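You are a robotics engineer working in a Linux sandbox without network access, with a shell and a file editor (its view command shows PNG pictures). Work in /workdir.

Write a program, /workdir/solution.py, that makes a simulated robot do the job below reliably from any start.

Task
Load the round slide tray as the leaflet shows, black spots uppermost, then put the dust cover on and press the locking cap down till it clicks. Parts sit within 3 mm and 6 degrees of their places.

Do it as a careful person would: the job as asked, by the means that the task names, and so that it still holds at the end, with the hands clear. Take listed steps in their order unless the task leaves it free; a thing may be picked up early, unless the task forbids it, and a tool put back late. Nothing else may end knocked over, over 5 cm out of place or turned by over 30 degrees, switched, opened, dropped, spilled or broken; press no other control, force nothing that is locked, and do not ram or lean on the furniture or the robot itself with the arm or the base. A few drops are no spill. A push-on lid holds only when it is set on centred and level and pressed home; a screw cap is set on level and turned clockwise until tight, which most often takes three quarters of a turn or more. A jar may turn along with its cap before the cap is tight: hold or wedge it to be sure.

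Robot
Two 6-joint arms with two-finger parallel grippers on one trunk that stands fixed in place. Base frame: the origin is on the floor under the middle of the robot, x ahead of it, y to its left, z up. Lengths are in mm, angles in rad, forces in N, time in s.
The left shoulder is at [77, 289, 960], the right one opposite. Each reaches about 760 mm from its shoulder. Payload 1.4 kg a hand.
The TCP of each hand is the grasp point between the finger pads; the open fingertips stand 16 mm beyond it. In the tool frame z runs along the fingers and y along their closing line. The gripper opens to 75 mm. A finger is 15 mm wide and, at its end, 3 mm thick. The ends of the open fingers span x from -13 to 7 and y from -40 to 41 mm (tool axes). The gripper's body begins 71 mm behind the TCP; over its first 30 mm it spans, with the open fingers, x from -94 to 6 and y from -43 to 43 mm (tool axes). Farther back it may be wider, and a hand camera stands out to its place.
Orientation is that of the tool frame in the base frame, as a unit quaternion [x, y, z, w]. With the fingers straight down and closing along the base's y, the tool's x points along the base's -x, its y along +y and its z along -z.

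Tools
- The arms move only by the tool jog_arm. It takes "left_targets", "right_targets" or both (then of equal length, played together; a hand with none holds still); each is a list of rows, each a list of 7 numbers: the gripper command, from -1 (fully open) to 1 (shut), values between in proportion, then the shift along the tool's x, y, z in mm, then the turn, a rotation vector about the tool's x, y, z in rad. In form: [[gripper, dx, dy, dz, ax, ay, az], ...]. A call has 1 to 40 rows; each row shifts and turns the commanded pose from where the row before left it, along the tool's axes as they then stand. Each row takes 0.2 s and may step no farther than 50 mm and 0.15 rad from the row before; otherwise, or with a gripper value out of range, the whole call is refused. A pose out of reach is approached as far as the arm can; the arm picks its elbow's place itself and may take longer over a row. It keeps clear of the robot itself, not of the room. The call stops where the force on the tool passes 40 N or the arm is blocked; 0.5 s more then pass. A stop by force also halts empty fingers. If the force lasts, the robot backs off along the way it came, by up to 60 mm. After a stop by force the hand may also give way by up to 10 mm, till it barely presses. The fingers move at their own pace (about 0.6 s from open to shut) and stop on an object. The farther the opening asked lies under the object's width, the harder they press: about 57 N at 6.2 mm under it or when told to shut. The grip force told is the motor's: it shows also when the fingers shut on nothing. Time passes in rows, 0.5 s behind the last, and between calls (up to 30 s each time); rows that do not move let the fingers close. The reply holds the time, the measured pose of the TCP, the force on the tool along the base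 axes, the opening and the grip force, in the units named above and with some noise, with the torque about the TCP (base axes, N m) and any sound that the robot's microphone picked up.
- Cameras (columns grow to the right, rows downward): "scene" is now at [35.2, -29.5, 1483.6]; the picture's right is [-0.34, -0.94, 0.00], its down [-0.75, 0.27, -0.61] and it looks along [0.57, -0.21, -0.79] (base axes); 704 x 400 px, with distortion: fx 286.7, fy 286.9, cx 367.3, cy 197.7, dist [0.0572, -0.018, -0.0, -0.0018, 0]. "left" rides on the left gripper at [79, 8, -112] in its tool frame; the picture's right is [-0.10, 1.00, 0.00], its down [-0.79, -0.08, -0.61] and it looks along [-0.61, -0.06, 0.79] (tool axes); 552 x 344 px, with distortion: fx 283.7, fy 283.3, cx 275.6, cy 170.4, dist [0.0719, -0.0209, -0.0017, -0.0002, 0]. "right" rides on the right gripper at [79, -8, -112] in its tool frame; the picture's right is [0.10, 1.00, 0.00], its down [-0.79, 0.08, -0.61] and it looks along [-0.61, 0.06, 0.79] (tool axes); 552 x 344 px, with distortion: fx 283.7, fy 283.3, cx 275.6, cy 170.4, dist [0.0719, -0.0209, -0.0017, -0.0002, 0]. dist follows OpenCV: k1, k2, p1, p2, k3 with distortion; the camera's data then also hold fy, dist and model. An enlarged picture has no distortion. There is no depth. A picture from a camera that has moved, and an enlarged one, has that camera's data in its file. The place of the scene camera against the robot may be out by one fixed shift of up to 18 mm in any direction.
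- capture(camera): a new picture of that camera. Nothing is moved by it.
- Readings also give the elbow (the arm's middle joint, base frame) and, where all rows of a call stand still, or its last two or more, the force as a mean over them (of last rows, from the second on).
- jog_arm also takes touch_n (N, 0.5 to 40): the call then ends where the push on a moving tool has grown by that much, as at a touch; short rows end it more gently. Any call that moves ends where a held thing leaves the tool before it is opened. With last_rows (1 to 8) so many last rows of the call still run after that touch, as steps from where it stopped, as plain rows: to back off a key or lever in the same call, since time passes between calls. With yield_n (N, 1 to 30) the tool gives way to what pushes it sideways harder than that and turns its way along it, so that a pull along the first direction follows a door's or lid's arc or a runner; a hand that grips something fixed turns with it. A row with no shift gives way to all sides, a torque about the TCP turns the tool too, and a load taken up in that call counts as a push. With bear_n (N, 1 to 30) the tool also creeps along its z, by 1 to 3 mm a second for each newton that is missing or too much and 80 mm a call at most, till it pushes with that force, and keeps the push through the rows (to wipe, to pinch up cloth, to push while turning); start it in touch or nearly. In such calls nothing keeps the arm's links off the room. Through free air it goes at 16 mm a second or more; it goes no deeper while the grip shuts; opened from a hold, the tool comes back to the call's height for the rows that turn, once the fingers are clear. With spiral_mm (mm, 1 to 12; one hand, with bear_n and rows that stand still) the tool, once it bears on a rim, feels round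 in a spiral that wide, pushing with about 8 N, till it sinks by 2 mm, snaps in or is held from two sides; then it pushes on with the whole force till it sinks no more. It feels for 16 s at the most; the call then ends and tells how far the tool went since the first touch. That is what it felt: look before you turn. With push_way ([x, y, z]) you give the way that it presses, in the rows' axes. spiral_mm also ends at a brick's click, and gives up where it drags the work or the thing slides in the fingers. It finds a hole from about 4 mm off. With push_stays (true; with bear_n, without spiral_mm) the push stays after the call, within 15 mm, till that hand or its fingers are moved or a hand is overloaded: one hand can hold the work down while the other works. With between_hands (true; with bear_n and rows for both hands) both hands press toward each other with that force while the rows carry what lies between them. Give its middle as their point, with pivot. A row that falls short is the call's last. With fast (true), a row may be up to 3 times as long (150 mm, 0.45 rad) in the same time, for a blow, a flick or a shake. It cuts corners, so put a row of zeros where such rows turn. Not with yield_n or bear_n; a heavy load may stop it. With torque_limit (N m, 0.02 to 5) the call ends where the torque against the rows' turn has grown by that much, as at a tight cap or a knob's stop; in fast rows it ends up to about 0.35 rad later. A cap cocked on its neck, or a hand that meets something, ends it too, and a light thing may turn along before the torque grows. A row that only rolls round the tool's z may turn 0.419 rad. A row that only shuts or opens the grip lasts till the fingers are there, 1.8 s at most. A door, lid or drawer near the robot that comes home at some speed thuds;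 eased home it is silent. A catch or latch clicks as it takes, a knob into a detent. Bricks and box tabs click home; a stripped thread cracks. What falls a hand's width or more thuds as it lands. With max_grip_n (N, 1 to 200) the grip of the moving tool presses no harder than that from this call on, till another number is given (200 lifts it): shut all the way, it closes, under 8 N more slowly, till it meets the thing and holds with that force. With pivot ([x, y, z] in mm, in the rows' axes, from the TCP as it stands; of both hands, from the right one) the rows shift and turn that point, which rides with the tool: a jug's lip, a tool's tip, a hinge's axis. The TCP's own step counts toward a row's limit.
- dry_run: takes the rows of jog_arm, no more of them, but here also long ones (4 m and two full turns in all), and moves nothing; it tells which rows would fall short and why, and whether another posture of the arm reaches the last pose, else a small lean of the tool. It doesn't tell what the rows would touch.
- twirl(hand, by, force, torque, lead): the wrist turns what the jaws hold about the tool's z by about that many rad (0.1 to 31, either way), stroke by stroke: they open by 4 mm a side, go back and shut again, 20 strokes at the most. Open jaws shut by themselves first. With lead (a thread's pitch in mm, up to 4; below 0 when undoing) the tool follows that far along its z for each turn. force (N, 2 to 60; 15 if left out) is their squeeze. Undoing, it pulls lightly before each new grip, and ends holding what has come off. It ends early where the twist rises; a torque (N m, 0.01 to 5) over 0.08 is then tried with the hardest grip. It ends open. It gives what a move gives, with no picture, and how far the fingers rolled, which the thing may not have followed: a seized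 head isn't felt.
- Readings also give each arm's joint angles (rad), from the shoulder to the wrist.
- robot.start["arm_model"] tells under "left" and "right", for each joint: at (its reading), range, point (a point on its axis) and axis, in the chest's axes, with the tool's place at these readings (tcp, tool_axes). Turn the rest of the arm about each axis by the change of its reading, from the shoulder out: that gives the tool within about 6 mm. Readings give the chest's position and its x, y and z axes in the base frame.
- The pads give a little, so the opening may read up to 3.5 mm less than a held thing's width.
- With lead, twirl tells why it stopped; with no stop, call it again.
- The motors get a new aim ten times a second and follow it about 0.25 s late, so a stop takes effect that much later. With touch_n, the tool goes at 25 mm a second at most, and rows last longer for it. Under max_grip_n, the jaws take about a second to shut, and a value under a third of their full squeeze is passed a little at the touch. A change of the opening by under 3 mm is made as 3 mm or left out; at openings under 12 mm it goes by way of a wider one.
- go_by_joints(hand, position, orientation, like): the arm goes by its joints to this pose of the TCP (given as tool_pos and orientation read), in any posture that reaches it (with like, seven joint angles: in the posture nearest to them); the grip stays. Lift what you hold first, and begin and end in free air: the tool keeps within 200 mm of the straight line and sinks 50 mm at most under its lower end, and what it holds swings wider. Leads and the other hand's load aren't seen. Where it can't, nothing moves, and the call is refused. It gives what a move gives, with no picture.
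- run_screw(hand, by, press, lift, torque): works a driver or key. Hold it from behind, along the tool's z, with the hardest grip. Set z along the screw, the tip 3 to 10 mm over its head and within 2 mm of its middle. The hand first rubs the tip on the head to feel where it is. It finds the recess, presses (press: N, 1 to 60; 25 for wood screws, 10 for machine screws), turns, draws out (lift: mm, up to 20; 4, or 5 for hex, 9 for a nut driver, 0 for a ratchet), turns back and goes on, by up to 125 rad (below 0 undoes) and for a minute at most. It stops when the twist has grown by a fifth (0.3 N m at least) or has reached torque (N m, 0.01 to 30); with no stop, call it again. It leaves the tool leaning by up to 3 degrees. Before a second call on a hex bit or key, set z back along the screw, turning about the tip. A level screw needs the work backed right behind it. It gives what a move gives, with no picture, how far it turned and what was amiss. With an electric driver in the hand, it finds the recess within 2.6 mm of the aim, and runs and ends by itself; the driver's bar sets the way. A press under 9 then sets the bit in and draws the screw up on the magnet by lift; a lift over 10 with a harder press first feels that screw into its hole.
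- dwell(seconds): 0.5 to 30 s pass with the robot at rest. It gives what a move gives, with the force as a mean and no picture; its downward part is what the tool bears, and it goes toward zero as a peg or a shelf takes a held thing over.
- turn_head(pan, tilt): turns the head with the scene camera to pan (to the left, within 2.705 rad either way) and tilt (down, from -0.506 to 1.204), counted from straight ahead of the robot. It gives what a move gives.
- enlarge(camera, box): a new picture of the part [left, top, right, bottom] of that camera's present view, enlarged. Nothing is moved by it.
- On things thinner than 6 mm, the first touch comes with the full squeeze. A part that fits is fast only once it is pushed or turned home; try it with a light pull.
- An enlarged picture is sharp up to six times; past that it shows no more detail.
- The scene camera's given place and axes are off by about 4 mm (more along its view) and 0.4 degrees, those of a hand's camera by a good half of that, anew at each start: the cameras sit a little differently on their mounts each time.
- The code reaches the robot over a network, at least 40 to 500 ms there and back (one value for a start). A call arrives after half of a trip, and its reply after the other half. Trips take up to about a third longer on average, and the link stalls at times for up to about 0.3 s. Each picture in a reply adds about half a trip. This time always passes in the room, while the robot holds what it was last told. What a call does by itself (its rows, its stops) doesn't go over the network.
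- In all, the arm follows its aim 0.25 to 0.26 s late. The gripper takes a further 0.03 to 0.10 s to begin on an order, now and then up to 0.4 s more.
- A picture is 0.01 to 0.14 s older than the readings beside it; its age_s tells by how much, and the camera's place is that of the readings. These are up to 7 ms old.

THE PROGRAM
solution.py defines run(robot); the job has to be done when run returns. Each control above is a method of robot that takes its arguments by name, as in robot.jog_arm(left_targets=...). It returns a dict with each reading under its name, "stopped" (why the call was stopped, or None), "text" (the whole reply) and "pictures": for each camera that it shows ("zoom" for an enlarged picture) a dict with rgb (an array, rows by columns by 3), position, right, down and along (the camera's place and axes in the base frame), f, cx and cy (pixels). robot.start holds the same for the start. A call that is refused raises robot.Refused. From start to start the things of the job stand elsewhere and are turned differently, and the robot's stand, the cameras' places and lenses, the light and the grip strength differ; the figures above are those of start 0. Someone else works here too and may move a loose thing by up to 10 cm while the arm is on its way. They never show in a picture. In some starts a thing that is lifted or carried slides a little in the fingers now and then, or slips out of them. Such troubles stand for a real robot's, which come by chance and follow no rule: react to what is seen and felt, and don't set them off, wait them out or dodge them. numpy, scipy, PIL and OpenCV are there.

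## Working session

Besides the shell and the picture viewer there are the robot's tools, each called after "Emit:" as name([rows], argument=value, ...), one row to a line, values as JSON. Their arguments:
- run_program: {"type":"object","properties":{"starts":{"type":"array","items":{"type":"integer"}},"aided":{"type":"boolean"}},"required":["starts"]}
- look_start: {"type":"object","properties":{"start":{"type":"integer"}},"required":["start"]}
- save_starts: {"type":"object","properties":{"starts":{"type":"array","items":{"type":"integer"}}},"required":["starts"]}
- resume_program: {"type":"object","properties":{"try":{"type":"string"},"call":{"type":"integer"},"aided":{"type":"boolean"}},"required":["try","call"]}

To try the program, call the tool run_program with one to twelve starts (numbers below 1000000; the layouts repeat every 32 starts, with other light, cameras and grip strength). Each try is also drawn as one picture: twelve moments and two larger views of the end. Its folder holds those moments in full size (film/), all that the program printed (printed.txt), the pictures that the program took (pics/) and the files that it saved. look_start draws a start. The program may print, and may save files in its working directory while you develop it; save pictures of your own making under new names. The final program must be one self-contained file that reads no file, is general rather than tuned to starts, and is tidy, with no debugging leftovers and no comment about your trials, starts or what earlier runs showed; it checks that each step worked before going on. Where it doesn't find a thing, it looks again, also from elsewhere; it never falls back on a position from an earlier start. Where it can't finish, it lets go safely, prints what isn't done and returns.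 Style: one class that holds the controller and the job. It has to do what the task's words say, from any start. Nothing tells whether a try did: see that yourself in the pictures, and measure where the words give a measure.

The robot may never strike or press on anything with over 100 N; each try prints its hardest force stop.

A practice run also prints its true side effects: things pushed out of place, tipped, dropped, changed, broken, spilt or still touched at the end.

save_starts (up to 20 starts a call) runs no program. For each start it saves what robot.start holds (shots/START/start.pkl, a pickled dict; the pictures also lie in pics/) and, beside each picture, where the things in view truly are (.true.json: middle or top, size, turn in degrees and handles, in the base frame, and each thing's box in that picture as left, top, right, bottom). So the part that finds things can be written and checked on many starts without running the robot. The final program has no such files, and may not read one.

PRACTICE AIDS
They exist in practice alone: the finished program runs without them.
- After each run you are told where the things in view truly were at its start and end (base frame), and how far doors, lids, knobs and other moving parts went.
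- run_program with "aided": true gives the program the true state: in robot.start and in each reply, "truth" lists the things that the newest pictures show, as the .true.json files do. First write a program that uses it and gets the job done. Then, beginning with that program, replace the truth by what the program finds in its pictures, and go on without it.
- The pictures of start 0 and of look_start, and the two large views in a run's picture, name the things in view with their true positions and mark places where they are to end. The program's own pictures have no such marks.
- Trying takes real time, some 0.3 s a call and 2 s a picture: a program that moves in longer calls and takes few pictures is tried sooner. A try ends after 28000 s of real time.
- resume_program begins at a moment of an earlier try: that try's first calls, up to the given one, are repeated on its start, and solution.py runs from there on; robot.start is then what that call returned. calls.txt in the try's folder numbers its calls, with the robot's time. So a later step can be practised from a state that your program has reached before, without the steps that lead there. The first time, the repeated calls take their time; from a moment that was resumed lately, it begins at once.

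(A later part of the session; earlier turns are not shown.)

```bash
cd /workdir/dev; wc -l p1_geom.py p2_models.py p3_arm.py p4_ctrl.py p5_job.py; cat p5_job.py
```

```text
  394 p1_geom.py
  162 p2_models.py
   89 p3_arm.py
  612 p4_ctrl.py
  591 p5_job.py
 1848 total
    def withdraw(self):
        """Get clear after a mishap: a hand without a load opens, and a low hand rises."""
        for hand in HANDS:
            if self.spot(hand)[2] < TABLE + 135:
                if not self.held(hand):
                    self.grip(hand, min(self.now[hand + "_width"] + 10, 75))
                self.move(hand, raised(self.place(hand), 65))

    # ------------------------------------------------------------ holding things

    def close_on(self, hand, thing, grasp, width, within):
        """Go along the fingers to a grasp and shut them; breaks off unless they meet about this width."""
        self.settle(hand, grasp, within, (22, 8), back=-grasp[:3, 2])
        arrived = np.linalg.norm(apply(self.place(hand), PINCH) - apply(grasp, PINCH)) < max(within) + 3.5
        for opening in (width - 9, 0) if width > 20 else (0,):  # so that a miss hardly shifts a wide thing
            read = self.grip(hand, opening) if arrived else 0.0
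            self.trace("gripped", thing, read)
            if not max(width - 5, 0.8) < read < 1.1 * width + 2.5:
                self.astray.add(thing if self.carrier[thing] == "table" else self.carrier[thing])
                raise InterruptedError(f"the {hand} hand missed the {name_of(thing)}")

    def carrying(self, thing, pose):
        """The pose of the tool that brings a held thing to this pose."""
        return pose @ inverse(self.place(thing)) @ self.place(self.carrier[thing])

    def bring(self, thing, pose, within, gaps, point):
        """Lower a held thing till this point of it is within tolerances of where the pose has it."""
        goal = self.carrying(thing, pose)
        self.settle(self.carrier[thing], goal, within, gaps, apply(inverse(goal) @ pose, point))

    def watch(self, hand, *things):
        """Measure things with the free hand's camera, as nearly along the working hand's closing line as it can."""
        other, point = OTHER[hand], self.spot(things[-1])
        swing = np.clip(wrap(2 * (heading(self.place(hand)[:3, 1]) - self.bearing(other, point))) / 2, -0.6, 0.6)
        for distance in (400, 470, 540):
            pose = self.viewpoint(other, point, distance, swing, 25 * DEG, self.place(hand))
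            if pose is not None:
                crowded = hand_gap(self.place(other), self.place(hand)) < 85
                if crowded or np.linalg.norm(self.spot(other) - pose[:3, 3]) > 45:
                    self.reach(other, pose)
                self.look(other, *things)
                return
        self.trace("no watcher")

    def lead_in(self, thing, base, target, mouth, point, within):
        """Carry a held thing over its target pose on a base, and lower it there.

        At the height mouth over the target, this point of the thing is about to enter its slot or
        meet the pin. A thing that has begun to enter is pushed a little harder. One that is held up
        is lifted and aimed again: against the way it slid, or else to and fro along its x.
        """
        hand, shift = self.carrier[thing], np.zeros(2)

        def over(height, shift=(0, 0)):
            return self.place(base) @ target @ frame([*shift, height])

        def miss(height):
            return apply(inverse(over(height)) @ self.place(thing), point) - point

        self.reach(hand, self.carrying(thing, over(mouth + 60)))
        self.check(hand, base, thing)
        for attempt in range(8):
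            if attempt % 2 == 0:
                self.bring(thing, over(mouth + 16), (9, 9, 9), (12,), point)
                self.watch(hand, base, thing)
                self.check(hand, base, thing)
            self.bring(thing, over(mouth + 5, shift), (*within, 4.0), (5,), point)
            for depth in (13, 28):
                self.move(hand, self.carrying(thing, over(mouth - depth, shift)), pace=5)
                self.trace("entered", depth, shift, miss(mouth - 13))
                if not -6 < miss(mouth)[2] < -2.3:
                    break
            if miss(mouth)[2] < -6:
                self.bring(thing, over(-0.5), (3, 3, 1.5 if thing in ORDER else 4), (), point)
                self.check(hand, base)
                self.trace("down", miss(0))
                if np.all(np.abs(miss(0)) < (7, 5, 9)):
                    return
                raise InterruptedError(f"the {name_of(thing)} did not go into its place")
            slid = miss(mouth)[:2] - shift
            shift = np.clip(shift / 2 - 0.4 * slid, -1.5, 1.5)
            if np.linalg.norm(slid) < 2:
                shift[0] = (-1) ** (attempt + 1) * min(1.2 + 0.4 * attempt, 3)
            self.move(hand, self.carrying(thing, over(mouth + 25)))
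        raise InterruptedError(f"the {name_of(thing)} is held up over its place")

    def release(self, thing, base, target):
        """Let go of a thing and back off; breaks off the step unless a camera then sees it there."""
        hand, things = self.carrier[thing], [thing] if base == "table" else [base, thing]
        self.stand(thing, base, target)
        self.grip(hand, 13 if thing in ORDER else WIDTHS[thing] + 26)
        self.move(hand, backed(self.place(hand), 55))
        self.look(hand, *things)
        self.watch(hand, *things)
        self.trace("released", thing, step_of(inverse(self.place(base) @ target) @ self.place(thing)) * [1, 1, 1, 57, 57, 57])
        if thing in self.astray:
            self.astray.update(things)
            raise InterruptedError(f"the {name_of(thing)} is not seen in its place")

    def put_back(self, hand):
        """Return what a hand holds, if anything, to where it was taken from."""
        thing = self.held(hand)
        if thing is None:
            return
        base, target = self.origin[thing]
        if thing in ORDER:
            if (self.place(base) @ target)[:3, 1] @ self.place(thing)[:3, 1] < 0:
                target = target @ upright(0 * Z, math.pi)
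            mouth = RIM_TOP - SLOT_FLOOR if base == "tray" else RACK_TOP - RACK_FLOOR
            self.lead_in(thing, base, target, mouth, -Z * SLIDE / 2, (1.0, 0.7))
        else:
            self.reach(hand, self.carrying(thing, raised(self.place(base) @ target, 65)))
            self.bring(thing, self.place(base) @ target, (4, 4, 2), (20,), 0 * Z)
        self.release(thing, base, target)

    # ------------------------------------------------------------ sliding things about

    def handle(self, thing):
        """What a thing is held by: a covered tray by its cover."""
        return "cover" if self.carrier["cover"] == thing else thing

    def free(self, thing, ways):
        """Those of these ways along which a thing can be slid without meeting another or nearing the table's brink."""
        spot, radius = self.spot(thing), corners(thing)[-1, 0]
        gap, brink = radius + (30 if thing == "cap" else 12), min(self.to_brink(spot), 22 + radius / 3)
        return [way for way in ways
                if self.room(spot + np.outer([0.6, 1], way), thing).min() > gap and self.to_brink(spot + way) > brink]

    def ways_in(self, hand, thing):
        """Ways that take a thing nearer to an arm, the best first."""
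        return [-length * radial(np.array(self.bearing(hand, self.spot(thing)) + swing * DEG))
                for length in (110, 80, 50) for swing in (0, 15, -15, 30, -30, 45, -45)]

    def plan_draw(self, thing, ways):
        """A hand, its flat grasp on a thing, and the first of these ways that is free; or None."""
        handle, ways = self.handle(thing), self.free(thing, ways)
        grips = itertools.product(self.nearest(thing), FLAT_GRIPS[handle], (0, 15, -15, 30, -30)) if ways else ()
        for hand, (tilt, hold, short, bend), swing in grips:
            azimuth = self.bearing(hand, self.spot(thing)) + swing * DEG
            grasp = taking(self.spot(handle) - short * radial(np.array(azimuth)) + Z * hold, azimuth, tilt * DEG)
            if self.reachable(hand, grasp, backed(grasp, 70), bend=bend, low=True):
                for way in ways:
                    if self.reachable(hand, frame(way + 4 * Z) @ grasp, low=True, but=thing):
                        return hand, grasp, way
        return None

    def draw(self, thing, ways, hand):
        """Slide a thing over the table along one of these ways, if after a close look this hand can."""
        handle = self.handle(thing)
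        self.park(OTHER[hand])
        self.grip(hand, WIDTHS[handle] + 26)
        self.inspect(hand, thing, 0, 40 * DEG)
        plan = self.plan_draw(thing, ways)
        if plan and plan[0] == hand:
            grasp, way = plan[1:]
            self.trace("drag", hand, thing, math.acos(-grasp[2, 2]) / DEG, apply(grasp, PINCH) - self.spot(handle), self.distance(hand, thing), way)
            self.reach(hand, backed(grasp, 70))
            self.close_on(hand, handle, grasp, WIDTHS[handle], (3, 2, 2))
            self.astray.add(thing)
            pull = gone = 0 * way
            for _ in range(2):
                pull = pull + way - gone
                self.move(hand, frame(pull + 4 * Z) @ grasp, pace=6)
                gone = (self.spot(hand) - grasp[:3, 3]) * [1, 1, 0]
                self.trace("gone", gone, self.now[hand + "_wrist_force"])
            self.move(hand, frame(gone) @ grasp)
            self.grip(hand, WIDTHS[handle] + 26)
            self.move(hand, frame(gone + 60 * Z) @ grasp)
            self.find(thing)

    def helpful_draws(self, plan):
        """Short ways, over the free ground, by which to slide a thing so that a plan can be made."""
        things = [thing for thing in ("tray", "cap", "cover") if self.carrier[thing] == "table"]
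        for length, thing, side in itertools.product((35, 65), things, COMPASS[::2]):
            way, bounds = length * side, self.ground + 10 - corners(thing)[-1, 0]
            draw = np.all(COMPASS @ (self.spot(thing) + way) < bounds) and self.plan_draw(thing, [way])
            rest, self.rest[thing] = self.rest[thing], frame(way) @ self.rest[thing]
            helps = draw and plan()
            self.rest[thing] = rest
            if helps:
                yield thing, [way], draw[0]

    def make_way(self, plan):
        """What a plan gives, if need be after the tray, the cap or the cover has been slid aside; or None."""
        for _ in range(3):
            found = plan()
            draw = None if found else next(self.helpful_draws(plan), None)
            if draw is None:
                return found
            self.draw(*draw)
        return plan()

    def draw_near(self, thing):
        """While a thing on the table lies at the end of the reach, slide it nearer."""
        for attempt in range(5):
            hand = self.nearest(thing)[0]
            beyond = self.distance(hand, thing) - FAR
            if self.carrier[thing] != "table" or beyond < (15 if attempt else 0):
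                return
            if thing == "cover" and beyond > 45 and attempt < 3 and self.draw_in(hand):
                continue
            ways = self.ways_in(hand, thing)
            plan = self.make_way(lambda: self.plan_draw(thing, ways))
            if not plan:
                return
            self.draw(thing, ways, plan[0])

    # ------------------------------------------------------------ the tray

    def survey(self):
        """Learn the arms' errors from views of the tray, which must stay put meanwhile, and find all parts."""
        self.forget()
        before = self.find("tray")
        for hand in HANDS:
            for swing, tilt in ((0, 15), (40, 20), (-40, 30)):
                self.inspect(hand, "tray", swing * DEG, tilt * DEG)
            self.park(hand)
        if np.linalg.norm(self.find("tray") - before) > 8:
            raise InterruptedError("the tray was moved")
        for thing in ("rack", "cover", "cap"):
            self.find(thing)
        self.outline_table()

    def pin_arc(self, hand, stroke, tilt):
        """The poses of a tool that turns the tray by its pin."""
        point, swings = self.spot("tray") + Z * HOLDS["tray"], np.linspace(-stroke / 2, stroke / 2, 9)
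        return [taking(point, self.bearing(hand, point) + swing, tilt) for swing in swings]

    def plan_turn(self, angle):
        """The hand, stroke and tilt for as much of this turn as an arm can make with a well bent elbow."""
        for most, bend in ((1.7, 1.0), (1.1, 1.0), (0.6, 1.0), (0.6, 0.7)):
            for tilt in np.arange(15, 66, 10) * DEG:
                for hand in self.nearest("tray"):
                    poses = self.pin_arc(hand, np.clip(angle, -most, most), tilt)
                    if self.reachable(hand, *poses[::2], backed(poses[0], 80), backed(poses[-1], 60), bend=bend):
                        return hand, np.clip(angle, -most, most), tilt
        raise RuntimeError("no arm can turn the tray")

    def turn_tray(self, angle):
        """Lift the tray a little by its pin and turn it on its place, by as much of this angle as one stroke allows."""
        hand, stroke, tilt = self.plan_turn(angle)
        self.trace("turn", hand, stroke / DEG, tilt / DEG)
        self.park(OTHER[hand])
        self.grip(hand, 40)
        self.reach(hand, backed(self.pin_arc(hand, stroke, tilt)[0], 80))
        self.check(hand, "tray")
        poses = self.pin_arc(hand, stroke, tilt)
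        self.close_on(hand, "tray", poses[0], WIDTHS["tray"], (2, 2, 2.5))
        before, lead = self.place(hand), self.lead[hand]
        last = frame(np.clip(self.home["tray"] - self.spot("tray"), -15, 15)) @ poses[-1]
        self.astray.add("tray")
        self.lead[hand] = lead + np.r_[7 * radial(np.array(self.bearing(hand, before[:3, 3]))) + 15 * Z, 0, 0, 0]
        self.settle(hand, raised(poses[0], 5), (4, 4, 2.5), (), twist=0.1)
        heave = self.lead[hand] - lead
        self.move(hand, *(raised(pose, 5) for pose in poses[1:]), pace=30)
        self.settle(hand, raised(last, 5), (3, 3, 4), (), twist=0.1)
        self.trace("rise", apply(self.place(hand), PINCH) - apply(before, PINCH))
        self.move(hand, raised(last, -4), pace=6)
        self.lead[hand] = self.lead[hand] - heave
        self.move(hand, last)
        self.trace("rise", apply(self.place(hand), PINCH) - apply(before, PINCH))
        self.put("tray", "table", self.place(hand) @ inverse(before) @ self.place("tray"), ON_TABLE, 0.4)
        self.astray.discard("tray")
        self.grip(hand, 40)
        self.move(hand, backed(self.place(hand), 60))
        self.inspect(hand, "tray", stroke / 2)

    # ------------------------------------------------------------ the slides

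    def facings(self, hand, tilt, bend):
        """The swings, from the line of the arm, at which it can set a slide into the tray."""
        tray, swings = self.spot("tray"), []
        for swing in np.arange(-40, 41, 10) * DEG:
            azimuth = self.bearing(hand, tray) + swing
            pose = taking(apply(upright(tray, azimuth + math.pi) @ seat(0), SLIDE_HOLD), azimuth, tilt)
< truncated lines 282-317 >
...orted(set(range(8)) - set(self.racked), key=lambda index: abs(index - 3.5)):
            slides = self.place(ORDER[slot]), self.place("rack") @ berth(index)
            for tilt, hand in itertools.product(np.r_[25:66:5, 20:-21:-5] * DEG, HANDS):
                if all(self.can_pinch(hand, slide, tilt, 0.45) for slide in slides):
                    if self.plan_slide(slot, slides[1]):
                        return hand, tilt, 0.0, index
                    break
        return None

    def pick_slide(self, hand, colour, tilt):
        """Pinch a standing slide near its top and lift it out."""
        base = self.carrier[colour]
        self.park(OTHER[hand])
        self.grip(hand, 24 if base == "rack" else 14)
        self.reach(hand, backed(self.slide_grasp(hand, self.place(colour), tilt), 55))
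        self.check(hand, base, colour)
        grasp = self.slide_grasp(hand, self.place(colour), tilt)
        self.close_on(hand, colour, grasp, SLIDE_THICK, (2.0, 1.0, 2.0))
        self.check(hand, base)
        tool = self.place(hand)
        local = inverse(tool) @ self.place(colour)
        if np.linalg.norm(apply(local, SLIDE_HOLD) - PINCH) > 9:
            raise InterruptedError(f"the {hand} hand is not where the {colour} slide is")
        up = unit(local[:3, 2] * [1, 0, 1])
        self.origin[colour] = base, self.rest[colour]
        pinched = frame(local[:3, 3] * [1, 0, 1], np.c_[np.cross(Y, up), Y, up])
        self.put(colour, hand, tool @ pinched, IN_PINCH, 0.3, SLIDE_HOLD)
        self.move(hand, raised(grasp, 25), raised(grasp, 70))

    def insert_slide(self, slot):
        """Lower the held slide into its slot, a little toward the outer wall; put it back if the slot faces away."""
        colour = ORDER[slot]
        hand, goal = self.carrier[colour], self.carrying(colour, self.place("tray") @ seat(slot))
        swing = wrap(heading(goal[:3, 1]) - math.pi / 2 - self.bearing(hand, self.spot("tray")))
        if abs(swing) > 55 * DEG or not all(self.in_range(hand, raised(goal, rise), 0.03, 0.35) for rise in (0, 90)):
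            return self.put_back(hand)
        self.lead_in(colour, "tray", seat(slot) @ frame(-0.4 * X), RIM_TOP - SLOT_FLOOR, -Z * SLIDE / 2, (1.0, 0.7))
        self.release(colour, "tray", seat(slot))

    def seated(self, slot):
        if slot not in self.loaded or ORDER[slot] in self.astray:
            return False
        miss = inverse(self.place("tray") @ seat(slot)) @ self.place(ORDER[slot])
        return np.linalg.norm(miss[:3, 3]) < 2.5 and miss[2, 2] > math.cos(5 * DEG)

    def load(self, slot):
        """Do what this slot's slide needs next, until it is seen to sit in it."""
        colour = ORDER[slot]
        for _ in range(12):
            if self.seated(slot):
                return
            if self.carrier[colour] in HANDS:
                self.insert_slide(slot)
                continue
            self.draw_near("tray")
            plan = self.make_way(lambda: self.plan_slide(slot, self.place(colour)) or self.plan_relay(slot))
            if not plan:
                raise RuntimeError(f"no arm can take the {colour} slide to the tray")
            hand, tilt, angle, relay = plan
            self.trace("plan", colour, hand, tilt / DEG, angle / DEG, relay)
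            if angle:
                self.turn_tray(angle)
                continue
            self.pick_slide(hand, colour, tilt)
            if relay is not None:
                self.origin[colour] = "rack", berth(relay)
                self.put_back(hand)
        raise RuntimeError(f"the {colour} slide could not be seated")

    # ------------------------------------------------------------ the cover and the cap

    def round_grasp(self, hand, thing, spot, tilt, bend, opening=0.0):
        """The least swung pose at which the tool can hold a round thing that stands at this spot, or None."""
        point = spot + Z * HOLDS[thing]
        for swing in sorted(np.arange(-90, 91, 15) * DEG, key=abs):
            pose = taking(point, self.bearing(hand, point) + swing, tilt)
            fingers = apply(pose, [(x, side * (opening / 2 + 6), 8) for x in (0, -20) for side in (1, -1)])
            if (not opening or self.room(fingers, thing).min() > 10) and self.reachable(
                    hand, pose, backed(pose, 50), raised(pose, 70), bend=bend):
                return pose
        return None

    def plan_round(self, thing):
        """The hand and tilt that best suit taking a round thing to the pin, or None."""
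        for bend in (0.8, 0.55):
            for tilt in sorted(np.arange(-45, 56, 5) * DEG, key=lambda tilt: abs(tilt - 16 * DEG)):
                for hand in self.nearest(thing):
                    if max(self.distance(hand, thing), self.distance(hand, "tray")) < 760 and all(
                            self.round_grasp(hand, thing, spot, tilt, bend, opening) is not None for spot, opening in
                            ((self.spot(thing), WIDTHS[thing] + 20), (self.spot("tray") + Z * ON_TRAY[thing], 0))):
                        return hand, tilt
        return None

    def way_out(self, thing, spot, gap):
        """The shortest level way that takes a round thing this far from the robot's plate, best over free ground."""
        ways, radius = np.vstack([length * COMPASS for length in range(0, 200, 10)]), corners(thing)[-1, 0]
        ways = ways[np.linalg.norm(from_plate(spot + ways)[:, :2], axis=1) > gap]
        free = np.minimum(self.room(spot + ways, thing) - 5, (self.ground - (spot + ways) @ COMPASS.T).min(1))
        return ways[np.argmin(np.linalg.norm(ways, axis=1) + 3 * np.maximum(radius - free, 0) * ways.any(1))]

    def rub(self, hand, pose, *stroke, pace):
        """Set the shut fingertips on the cover's top with this pose, and drag it by a stroke that aims deeper."""
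        self.park(OTHER[hand])
        self.grip(hand, 0)
        self.reach(hand, raised(pose, 50))
        self.check(hand, "cover")
        self.settle(hand, pose, (3, 3, 2), (12,))
        self.astray.add("cover")
        self.move(hand, *stroke, pace=pace)
        self.move(hand, raised(self.place(hand), 70))
        self.find("cover")

    def plan_rub(self, hand):
        """The pose and the stroke by which a hand, rolled on its side for a better hold, drags the cover in; or None.

        The stroke aims lower, nearer and steeper by as much as the soft arm gives under a push of about 8 N.
        """
        ways = self.free("cover", self.ways_in(hand, "cover"))
        for way, tilt, roll in itertools.product(ways, (52, 60, 68), (-90, 90)):
            point = self.spot("cover") + 64 * unit(way) + Z * (COVER_TOP + 8)
            azimuth = self.bearing(hand, point)
            deeper = point - 43 * radial(np.array(azimuth)) - 70 * Z
            pose, pressed = (taking(spot, azimuth, lean * DEG) @ upright(0 * Z, roll * DEG)
                             for spot, lean in ((point, tilt), (deeper, tilt - 12)))
            if self.to_brink(point + way) > 15 and self.reachable(
                    hand, pose, raised(pose, 50), frame(way) @ pose, bend=0.7, but="cover"):
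                return pose, pressed, frame(way) @ pressed, frame(way) @ pose
        return None

    def draw_in(self, hand):
        """Drag the cover nearer with a fingertip, as its knob is beyond a sure grip; tells whether that was tried."""
        self.park(OTHER[hand])
        self.inspect(hand, "cover", 0, 40 * DEG)
        plan = self.make_way(lambda: self.plan_rub(hand))
        if plan:
            self.trace("draw in", hand, self.distance(hand, "cover"), math.acos(-plan[0][2, 2]) / DEG, plan[3][:3, 3] - plan[0][:3, 3])
            self.rub(hand, *plan, pace=9)
        return bool(plan)

    def draw_out(self):
        """While the cover's knob is too near the robot's plate, slide the cover out with the fingertips on its top."""
        for _ in range(4):
            hand, spot = self.nearest("cover")[0], self.spot("cover")
            if self.carrier["cover"] != "table" or np.linalg.norm(from_plate(spot)[:2]) > 42:
                return
            way = self.way_out("cover", spot, 58)
            sides = COMPASS[np.argsort(-COMPASS @ way)]
            poses = (self.round_grasp(hand, "cover", spot + 75 * side, 0.0, 0.55) for side in sides)
            pose = next((pose for pose in poses if pose is not None), None)
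            if pose is None:
                return
            self.trace("draw out", hand, way)
            self.rub(hand, pose, raised(pose, -11), frame(way + 20 * unit(way)) @ raised(pose, -11), pace=6)

    def pick_round(self, hand, thing, tilt):
        """Grip the cover by its knob or the cap by its sides, and lift it clear of the robot."""
        hold, width = HOLDS[thing], WIDTHS[thing]
        self.park(OTHER[hand])
        self.grip(hand, width + 20)
        azimuth = heading(self.round_grasp(hand, thing, self.spot(thing), tilt, 0.55, width + 20)[:3, 1]) - math.pi / 2
        self.inspect(hand, thing, wrap(azimuth - self.bearing(hand, self.spot(thing))), tilt, 230)
        grasp = taking(self.spot(thing) + Z * hold, azimuth, tilt)
        if not self.reachable(hand, grasp, slack=0.05, bend=0.45):
            raise InterruptedError(f"the {thing} must be taken in another way")
        self.reach(hand, backed(grasp, 50))
        self.check(hand, thing)
        grasp = taking(self.spot(thing) + Z * hold, azimuth, tilt)
        self.close_on(hand, thing, grasp, width, (1.5, 1.5, 1.5))
        pose = self.place(thing)
        pose = pose @ upright(0 * Z, azimuth - heading(pose[:3, 0]))
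        self.origin[thing] = self.carrier[thing], inverse(self.place(self.carrier[thing])) @ pose
        aside = apply(inverse(self.place(hand)), apply(pose, Z * hold))[1]
        self.put(thing, hand, frame(-aside * self.place(hand)[:3, 1]) @ pose, IN_GRIP, 0.4, Z * hold)
        way = self.way_out(thing, pose[:3, 3], corners(thing)[-1, 0] + 15)
        if way.any():
            self.settle(hand, raised(grasp, 25), (5, 5, 3), (), twist=0.1)
            self.move(hand, frame(way) @ raised(grasp, 25), pace=8)
        self.move(hand, frame(way) @ raised(grasp, 65))

    def set_on_pin(self, thing, mouth):
        """Take the cover or the cap, unless it is in a hand already, and lower it over the pin; gives its target."""
        if self.carrier[thing] not in HANDS:
            self.draw_near("tray")
            self.draw_near(thing)
            plan = self.make_way(lambda: self.plan_round(thing))
            if not plan:
                raise RuntimeError(f"no arm can take the {thing} to the tray")
            self.trace("plan", thing, plan[0], plan[1] / DEG)
            self.pick_round(plan[0], thing, plan[1])
        hand, spot = self.carrier[thing], self.spot("tray") + Z * ON_TRAY[thing]
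        tool = self.place(hand)
        tilt = math.atan2(-tool[2, 0], -tool[2, 2])
        goal = self.round_grasp(hand, thing, spot, tilt, 0.4)
        if goal is None:
            self.put_back(hand)
            raise InterruptedError(f"the {hand} arm can't take the {thing} to the tray")
        yaw = heading(self.place(thing)[:3, 0]) + heading(goal[:3, 1]) - heading(tool[:3, 1])
        target = inverse(self.place("tray")) @ upright(spot, yaw)
        self.lead_in(thing, "tray", target, mouth - ON_TRAY[thing], Z * 10, (1.0, 1.0))
        return target

    def on_tray(self, thing):
        """Whether the cover or the cap is seen to sit level, centred and right down on the tray."""
        if self.carrier.get(thing) != "tray" or thing in self.astray:
            return False
        pose = inverse(self.place("tray")) @ self.place(thing)
        return np.linalg.norm(pose[:3, 3] - Z * ON_TRAY[thing]) < 4.5 and pose[2, 2] > math.cos(4 * DEG)

    def fit_cover(self):
        if not self.on_tray("cover"):
            self.draw_out()
            self.release("cover", "tray", self.set_on_pin("cover", PIN_TOP - 16))
        if not self.on_tray("cover"):
            raise InterruptedError("the cover does not sit right")

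    def lock_cap(self):
        """Set the cap on the pin and press it ever harder, until it clicks."""
        if self.clicked and self.carrier["cap"] == "tray":
            return
        self.clicked = False
        target = self.set_on_pin("cap", PIN_TOP)
        hand = self.carrier["cap"]
        for depth in range(12, 100, 12):
            if self.clicked or self.now[hand + "_wrist_force"][2] > 30:
                break
            self.move(hand, self.carrying("cap", raised(self.place("tray") @ target, -depth)))
            self.trace("press", depth, self.now[hand + "_wrist_force"], self.spot("cap") - apply(self.place("tray"), target[:3, 3]))
        self.move(hand, self.carrying("cap", raised(self.place("tray") @ target, 1)))
        if not self.clicked:
            raise InterruptedError("the cap did not click")
        self.release("cap", "tray", target)

    # ------------------------------------------------------------ the job

    def persist(self, step, *details):
        """Do a step; after a mishap get clear, find what has gone astray and go on from there."""
        for attempt in range(8):
            try:
                if attempt:
                    self.withdraw()
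                for thing in [thing for thing in THINGS if thing in self.astray and step != self.survey]:
                    self.find(thing)
                return step(*details)
            except InterruptedError as mishap:
                self.trace("MISHAP", mishap)
                print(f"Mishap: {mishap}.")
        raise RuntimeError("too many mishaps")

    def let_go(self):
        """Leave off safely: put back what is held, as far as that works, and take the hands away."""
        for hand in HANDS:
            try:
                self.astray.clear()
                self.persist(self.put_back, hand)
                self.withdraw()
                self.park(hand)
            except (RuntimeError, InterruptedError, self.robot.Refused) as trouble:
                print(f"The {hand} hand could not get clear: {trouble}.")

    def undone(self):
        steps = [f"loading the {colour} slide" for slot, colour in enumerate(ORDER) if not self.seated(slot)]
        steps += [] if self.on_tray("cover") else ["putting the cover on"]
        return steps + ([] if self.clicked and self.on_tray("cap") else ["locking the cap"])

    def work(self):
        try:
            self.persist(self.survey)
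            for slot in range(len(ORDER)):
                self.persist(self.load, slot)
            self.persist(self.fit_cover)
            self.persist(self.lock_cap)
        except (RuntimeError, self.robot.Refused) as trouble:
            self.trace("MISHAP", "GAVE UP", trouble)
            print(f"Gave up: {trouble}.")
        undone = self.undone()
        self.let_go()
        print("Not done: " + ", ".join(undone) + "." if undone else "The tray is loaded, covered and locked.")


def run(robot):
    SlideTrayJob(robot).work()
```

```bash
cd /workdir/dev; sed -n 1,330p p4_ctrl.py
```

```text
# ---------------------------------------------------------------- controller and job

HANDS = ("left", "right")
OTHER = {"left": "right", "right": "left"}
THINGS = ("tray", "rack", "cover", "cap") + ORDER

# What is estimated for an arm, with its scatter before the first look: the joints' offsets and
# gains, the foot's shift, the camera's shift and turn on its mount, and the tool's play, which
# changes as the arm moves. SAG is how far each joint gives per mm of lever beyond LEVER.
OFFSETS, GAINS, FOOT, MOUNT, PLAY = slice(0, 6), slice(6, 12), slice(12, 15), slice(15, 21), slice(21, 27)
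ARM_DOUBT = np.array([0.015, 0.01, 0.01, 0.03, 0.035, 0.045] + [0.007] * 6 + [8, 5, 2]
                     + [1.7] * 3 + [0.003] * 3 + [0.9] * 3 + [0.003] * 3)
SAG, LEVER = np.array([0, 1.7e-5, 2.1e-5, 5e-5, 0, 0]), np.array([0, 400, 280, 120, 0, 0])
DOUBTS = {"left": ARM_DOUBT, "right": ARM_DOUBT, "scene": [10.0] * 3 + [0.006] * 3, "table": [2.0],
          **{thing: [0.0] * 6 for thing in THINGS}}

# How far a thing may shift and turn in its own frame, by what carries it.
ON_TABLE = np.array([25.0, 25.0, 0, 0, 0, 0.12])
IN_SLOT = np.array([4.0, 0.7, 2.0, 0.03, 0.04, 0.015])
IN_PINCH = np.array([4.0, 0.15, 4.0, 0.006, 0.12, 0.006])
IN_GRIP = np.array([2.5, 2.5, 2.5, 0.04, 0.04, 0])
ON_PIN = np.array([2.0, 2.0, 8.0, 0.04, 0.04, 0])

# The least count and share of edge points that must agree for a thing to count as seen.
SEEN = {"tray": (40, 0.5), "rack": (30, 0.6), "cover": (25, 0.5), "cap": (13, 0.55), **dict.fromkeys(ORDER, (12, 0.5))}

# The height at which a hand crosses the table, and that of the leaflets that stand round the parts.
CROSSING, LEAFLET_TOP = TABLE + 160, TABLE + 285
COMPASS = radial(np.arange(24) * math.tau / 24)
# Where things are held: a slide in its own frame, the others by height over their foot.
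SLIDE_HOLD, HOLDS = np.array([0, 0, 16.0]), {"cover": 28.5, "cap": 13.0, "tray": 75.0}
WIDTHS = {"cover": 2 * KNOB_R, "cap": 2 * CAP_R, "tray": 2 * PIN_R}
# Beyond this distance from an arm a thing is first drawn nearer, by the first of these grips that reaches it:
# tilt in degrees, height, how far short of its middle, least bend of the elbow. A flatter grip reaches
# farther, but must be higher to keep the camera off the table; a short one may squeeze the thing away.
FAR = 660.0
FLAT_GRIPS = {"cover": ((50, 29, -4, 0.7), (55, 29, -4, 0.6), (60, 29, -4, 0.5), (63, 32, -2, 0.42), (66, 36, 0, 0.36)),
              "cap": ((45, 13, 0, 0.6), (50, 13, 0, 0.5), (55, 15, 0, 0.45), (58, 18, 0, 0.4), (61, 22, 0, 0.34),
                      (61, 22, 4, 0.32)),
              "tray": ((50, 75, 0, 0.8), (60, 75, 0, 0.7), (70, 75, 0, 0.5), (75, 77, 0, 0.36))}
# The heights at which the cover and the cap end on the tray.
ON_TRAY = {"cover": 42.0, "cap": 76.0}


def name_of(thing):
    return thing + " slide" if thing in ORDER else thing


class SlideTrayJob:
    """Keeps an estimate of the arms and the parts, moves the arms by it, and does the job's steps."""

    def __init__(self, robot):
        self.robot, self.now = robot, robot.start
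        self.arms = {hand: make_arm(robot.start, hand) for hand in HANDS}
        self.read, self.clicked, self.margin = {}, False, 16.0
        self.wood = {camera: [] for camera in (*HANDS, "scene")}
        self.take(robot.start)
        self.aim = dict(self.read)
        self.lead = {hand: np.zeros(6) for hand in HANDS}
        self.jaws = {hand: robot.start[hand + "_width"] for hand in HANDS}
        self.lens = {hand: make_view(robot.start["pictures"][hand]) for hand in HANDS}
        self.mounts = {hand: inverse(self.read[hand]) @ self.lens[hand].pose for hand in HANDS}
        for hand in HANDS:
            self.lens[hand].camera = hand
        ends = np.cumsum([len(doubt) for doubt in DOUBTS.values()])
        self.part = {name: np.arange(end - len(doubt), end) for (name, doubt), end in zip(DOUBTS.items(), ends)}
        self.forget()

    # ------------------------------------------------------------ the estimate

    def forget(self):
        self.doubt = np.diag(np.concatenate(list(DOUBTS.values())) ** 2)
        self.state = np.zeros(len(self.doubt))
        self.carrier, self.rest, self.freedom, self.origin = {}, {}, {}, {}
        self.ground, self.table, self.home, self.astray = np.abs(COMPASS) @ PLATE_HALF + 60, None, {}, set()

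    @property
    def racked(self):
        """The tint of the slide in each slot of the rack that has one."""
        if ORDER[0] not in self.carrier:
            return dict.fromkeys(range(8), "any")
        return {round(self.rest[colour][1, 3] / RACK_PITCH + 3.5): colour
                for colour in ORDER if self.carrier[colour] == "rack"}

    @property
    def loaded(self):
        return [slot for slot, colour in enumerate(ORDER) if self.carrier.get(colour) == "tray"]

    def take(self, reply):
        self.now = reply
        self.clicked |= any(sound in str(reply.get("heard")) for sound in ("snap", "click"))
        for hand in HANDS:
            rotation = Rotation.from_quat(reply[hand + "_orientation"]).as_matrix()
            self.read[hand] = frame(reply[hand + "_tool_pos"], rotation)

    def joints(self, hand):
        return np.array(self.now[hand + "_joint angles"])[JOINTS]

    def correction(self, hand, joints, state):
        """Takes a pose of the tool as it is read to where it truly is."""
        arm, values = self.arms[hand], state[self.part[hand]]
        read, slope = forward(arm, joints)
        error = values[OFFSETS] + values[GAINS] * (joints - arm.at) - SAG * (slope[2] + LEVER)
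        return frame(values[FOOT]) @ forward(arm, joints + error)[0] @ inverse(read)

    def place(self, thing, state=None):
        """The true pose of a hand, the table or a thing."""
        state = self.state if state is None else state
        values = state[self.part[thing]]
        if thing == "table":
            return frame(Z * (TABLE + values[0]))
        if thing in HANDS:
            return self.correction(thing, self.joints(thing), state) @ self.read[thing] @ nudge(values[PLAY])
        return self.place(self.carrier[thing], state) @ self.rest[thing] @ nudge(values)

    def spot(self, thing):
        return self.place(thing)[:3, 3]

    def held(self, hand):
        return next((thing for thing, carrier in self.carrier.items() if carrier == hand), None)

    def put(self, thing, carrier, pose, freedom, share=1.0, pivot=(0, 0, 0)):
        """Believe a thing to have this pose on a carrier, to within a share of its freedom about a pivot."""
        if carrier == "table":
            pose = upright([*pose[:2, 3], self.spot("table")[2]], heading(pose[:3, 0]))
        lever = np.eye(6)
        lever[:3, 3:] = np.cross(pivot, np.eye(3)).T
        self.carrier[thing], self.rest[thing] = carrier, inverse(self.place(carrier)) @ pose
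        self.freedom[thing] = lever @ np.diag(freedom ** 2) @ lever.T
        part = self.part[thing]
        self.state[part] = self.doubt[part, :] = self.doubt[:, part] = 0
        self.loosen(thing, share)

    def stand(self, thing, base, target):
        """Believe a thing that a hand has left to stand with this pose on a base, and mark it to be looked for."""
        freedom = IN_SLOT if thing in ORDER else ON_TABLE if base == "table" else ON_PIN
        self.put(thing, base, self.place(base) @ target, freedom, 0.5)
        self.astray.add(thing)

    def lose(self, thing):
        """Believe a thing that has slipped to be in its place on the tray if it was over it, else where it was."""
        target = seat(ORDER.index(thing)) if thing in ORDER else frame(Z * ON_TRAY[thing])
        over = np.linalg.norm((apply(self.place("tray"), target[:3, 3]) - self.spot(thing))[:2]) < 12
        self.stand(thing, *(("tray", target) if over else self.origin[thing]))

    def loosen(self, thing, share):
        """Allow that a thing has moved by this share of its freedom."""
        self.doubt[np.ix_(self.part[thing], self.part[thing])] += self.freedom[thing] * share ** 2

    def forget_play(self, hand, before):
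        step = step_of(inverse(before) @ self.read[hand])
        kept = math.exp(-(np.linalg.norm(step[:3]) + 200 * np.linalg.norm(step[3:])) / 200)
        part = self.part[hand][PLAY]
        self.state[part] *= kept
        self.doubt[part, :] *= kept
        self.doubt[:, part] *= kept
        self.doubt[part, part] += (1 - kept ** 2) * ARM_DOUBT[PLAY] ** 2

    def eye(self, view, state):
        """The true pose of the camera that took the latest picture."""
        values = state[self.part[view.camera]]
        if view.camera == "scene":
            return frame(values[:3]) @ view.read @ frame(rotation=turn(values[3:]))
        return self.place(view.camera, state) @ self.mounts[view.camera] @ nudge(values[MOUNT])

    def sight(self, view, thing, state):
        """A thing's pose in a camera's frame, and how that changes with the estimate."""
        chain = [thing]
        while chain[-1] in self.carrier:
            chain.append(self.carrier[chain[-1]])
        eye, pose = self.eye(view, state), self.place(thing, state)
        slope = np.zeros((6, len(state)))
        for name in {view.camera, *chain}:
            for i in self.part[name]:
                other = state + 1e-4 * (np.arange(len(state)) == i)
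                moved_eye = self.eye(view, other) if name == view.camera else eye
                moved_pose = self.place(thing, other) if name in chain else pose
                slope[:, i] = step_of(inverse(pose) @ eye @ inverse(moved_eye) @ moved_pose) / 1e-4
        return inverse(eye) @ pose, slope

    def learn(self, view, thing, fit):
        """Work a fit into the estimate by an iterated Kalman step; a large surprise means the thing has moved."""
        measured = inverse(view.pose) @ fit.pose
        noise = np.diag([0.8 if view.camera == "scene" else 0.25] * 3 + [0.002 if thing == "tray" else 0.006] * 3) ** 2
        state = self.state
        for _ in range(2):
            seen, slope = self.sight(view, thing, state)
            miss = step_of(inverse(seen) @ measured) + slope @ (state - self.state)
            for share in (0, 0.3, 1, 3) if state is self.state else (0,):
                self.loosen(thing, share)
                trust = np.linalg.solve(np.eye(6) + fit.firmness @ (slope @ self.doubt @ slope.T + noise), fit.firmness)
                self.trace("surprise", share, miss @ trust @ miss)
                if miss @ trust @ miss < 20:
                    break
            gain = self.doubt @ slope.T @ trust
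            state = self.state + gain @ miss
        self.state = state
        self.doubt = self.doubt - gain @ slope @ self.doubt
        self.doubt = (self.doubt + self.doubt.T) / 2
        view.pose = self.eye(view, state)

    def trace(self, *args):
        pass

    # ------------------------------------------------------------ looking

    def picture(self, camera, box=None):
        if box is None:
            view = make_view(self.robot.capture(camera=camera)["pictures"][camera])
        else:
            view = make_view(self.robot.enlarge(camera=camera, box=box)["pictures"]["zoom"])
        view.camera, view.read = camera, view.pose
        view.smooth *= white_balance(self.wood[camera])
        if camera in HANDS:
            self.read[camera] = view.read @ inverse(self.mounts[camera])
        view.pose = self.eye(view, self.state)
        self.mask(view)
        return view

    def close_up(self, view, points, margin):
        """A new picture of the part of an earlier view that holds these points, no finer than the models."""
        if view.camera in HANDS:
            view.pose = self.eye(view, self.state)
        size, pixels = np.array(view.clear.shape[::-1]), project(view, points)
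        scale = view.f[0] / np.linalg.norm(points.mean(0) - view.pose[:3, 3])
        share = max(((np.ptp(pixels, axis=0) + 2 * margin * scale) / size).max(), 0.4 * scale, 1 / 6)
        if share > 0.75:
            return self.picture(view.camera)
        corner = np.clip((pixels.min(0) + pixels.max(0) - share * size) / 2, 0, size * (1 - share))
        return self.picture(view.camera, np.r_[corner, corner + share * size].astype(int).tolist())

    def mask(self, view, sought=None):
        """Mark what the robot's plate, the hands and their loads hide in a picture."""
        view.clear[:] = 1
        for y in np.arange(-10, 10) / 10:
            piece = PLATE + PLATE_HALF * [(x, y + dy, z) for x in (0, 1) for dy in (0, 0.1) for z in (-1, 1)]
            if apply(inverse(view.pose), piece)[:, 2].min() > 5:
                blank(view, piece, 3)
        for hand in HANDS:
            load, tool = self.held(hand), self.place(hand)
            pieces = [apply(tool, piece) for piece in hand_pieces(max(self.now[hand + "_width"], 3.0))]
            if load and load == sought and hand == view.camera and load != "cover":
                pieces = []
            if load not in (None, sought, "cover"):
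                pieces.append(apply(self.place(load), corners(load)))
            for piece in pieces:
                if apply(inverse(view.pose), piece)[:, 2].min() > 5:
                    blank(view, piece, 5 if hand == view.camera else 0 if load == sought == "cap" else 3)

    def outline(self, view, thing):
        """A thing's edge model, less what other things hide."""
        if thing not in ORDER:
            return {"tray": lambda eye: tray_edges(eye, self.loaded), "rack": lambda eye: rack_edges(eye, self.racked),
                    "cover": cover_edges, "cap": cap_edges}[thing]
        back = inverse(self.place(thing))
        others = [back @ self.place(colour) for colour in ORDER if colour != thing]
        to_tray, to_rack = (inverse(back @ self.place(name)) for name in ("tray", "rack"))
        to_tool = inverse(back @ self.place(view.camera)) if self.carrier[thing] == view.camera else None

        def model(eye):
            edges = slide_edges(eye, thing)
            points = edges[:, :3]
            hidden = (np.abs(apply(to_rack, points)) < [RACK_HALF + 2, 145, RACK_TOP + 2]).all(1)
            for radius, top in ((TRAY_R, RIM_TOP + 1), (HUB_R + 1, HUB_TOP + 1), (PIN_R + 1, PIN_TOP + 1)):
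                hidden |= behind_post(apply(to_tray, points), apply(to_tray, eye), radius, top)
            for other in others:
                hidden |= behind_slide(points, eye, other, 1.0)
            if to_tool is not None:
                hidden |= (apply(to_tool, points) @ [0.85, 0, 0.53]) < 15
            return edges[~hidden]
        return model

    def measure(self, view, thing):
        """Fit a thing to a picture near where it is believed to be.

        Gives True if it is seen there, False if it isn't, and None if too little of it could be in sight.
        """
        self.mask(view, thing)
        model, (seen, slope) = self.outline(view, thing), self.sight(view, thing, self.state)
        if in_sight(view, apply(self.place(thing), model(inverse(seen)[:3, 3])[:, :3])).sum() < 1.4 * SEEN[thing][0]:
            self.trace("out of sight", thing)
            return None
        spread = slope @ self.doubt @ slope.T + self.freedom[thing] / 2 + np.diag([0.6] * 3 + [0.004] * 3) ** 2
        fit = match(view, self.place(thing), model, spread)
        if thing == "rack" and fit.share < 0.8:  # its slides may lean, so go by its slots alone
            self.trace("slots", fit.share)
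            fit = match(view, fit.pose, lambda eye: rack_edges(eye, self.racked, False), spread, 0)
        self.trace("fit", view, thing, fit, model)
        if fit.share < SEEN[thing][1]:
            return False
        if fit.agree < SEEN[thing][0]:
            return None
        if thing == "tray" and self.carrier.get("cover", "table") == "table":
            steps = tray_steps(view, fit.pose, self.loaded)
            if steps:
                self.trace("steps", steps)
                fit = match(view, fit.pose @ upright(0 * Z, steps * PITCH), model, spread)
                self.put(thing, "table", fit.pose, ON_TABLE)
                if fit.share < SEEN[thing][1]:
                    return False
        self.learn(view, thing, fit)
        self.astray.discard(thing)
        if thing == "tray" and len(self.wood[view.camera]) < 200:
            self.sample_wood(view)
        return True

    def sample_wood(self, view):
        """Note the colours of the table round the tray, by which a camera's colour cast is undone."""
        eye, points = apply(inverse(self.place("tray")), view.pose[:3, 3]), ring(115, 0, 144)
        points = apply(self.place("tray"), points[~behind_post(points, eye, TRAY_R + 4, RIM_TOP + 3)])
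        self.wood[view.camera].extend(sample(view.rgb, project(view, points))[in_sight(view, points)])

    def look(self, hand, *things):
        """Measure these things in one picture of a hand's camera; gives the first that is missing, if any."""
        points = np.vstack([apply(self.place(thing), corners(thing)) for thing in things])
        view = self.close_up(self.lens[hand], points, 25)
        return next((thing for thing in things if self.measure(view, thing) is False), None)

    def check(self, hand, *things):
        """Look at these things, and break off the step if one that isn't in a hand has gone."""
        missing = self.look(hand, *things)
        if missing and self.carrier[missing] not in HANDS:
            self.astray.update({missing, self.carrier[missing]} - {"table"})
            raise InterruptedError(f"the {name_of(missing)} is not where it was")

    def seek(self, thing, view, centre, half):
        """Look for a thing in its place on another; else search a square of the table and check close-ups.
```

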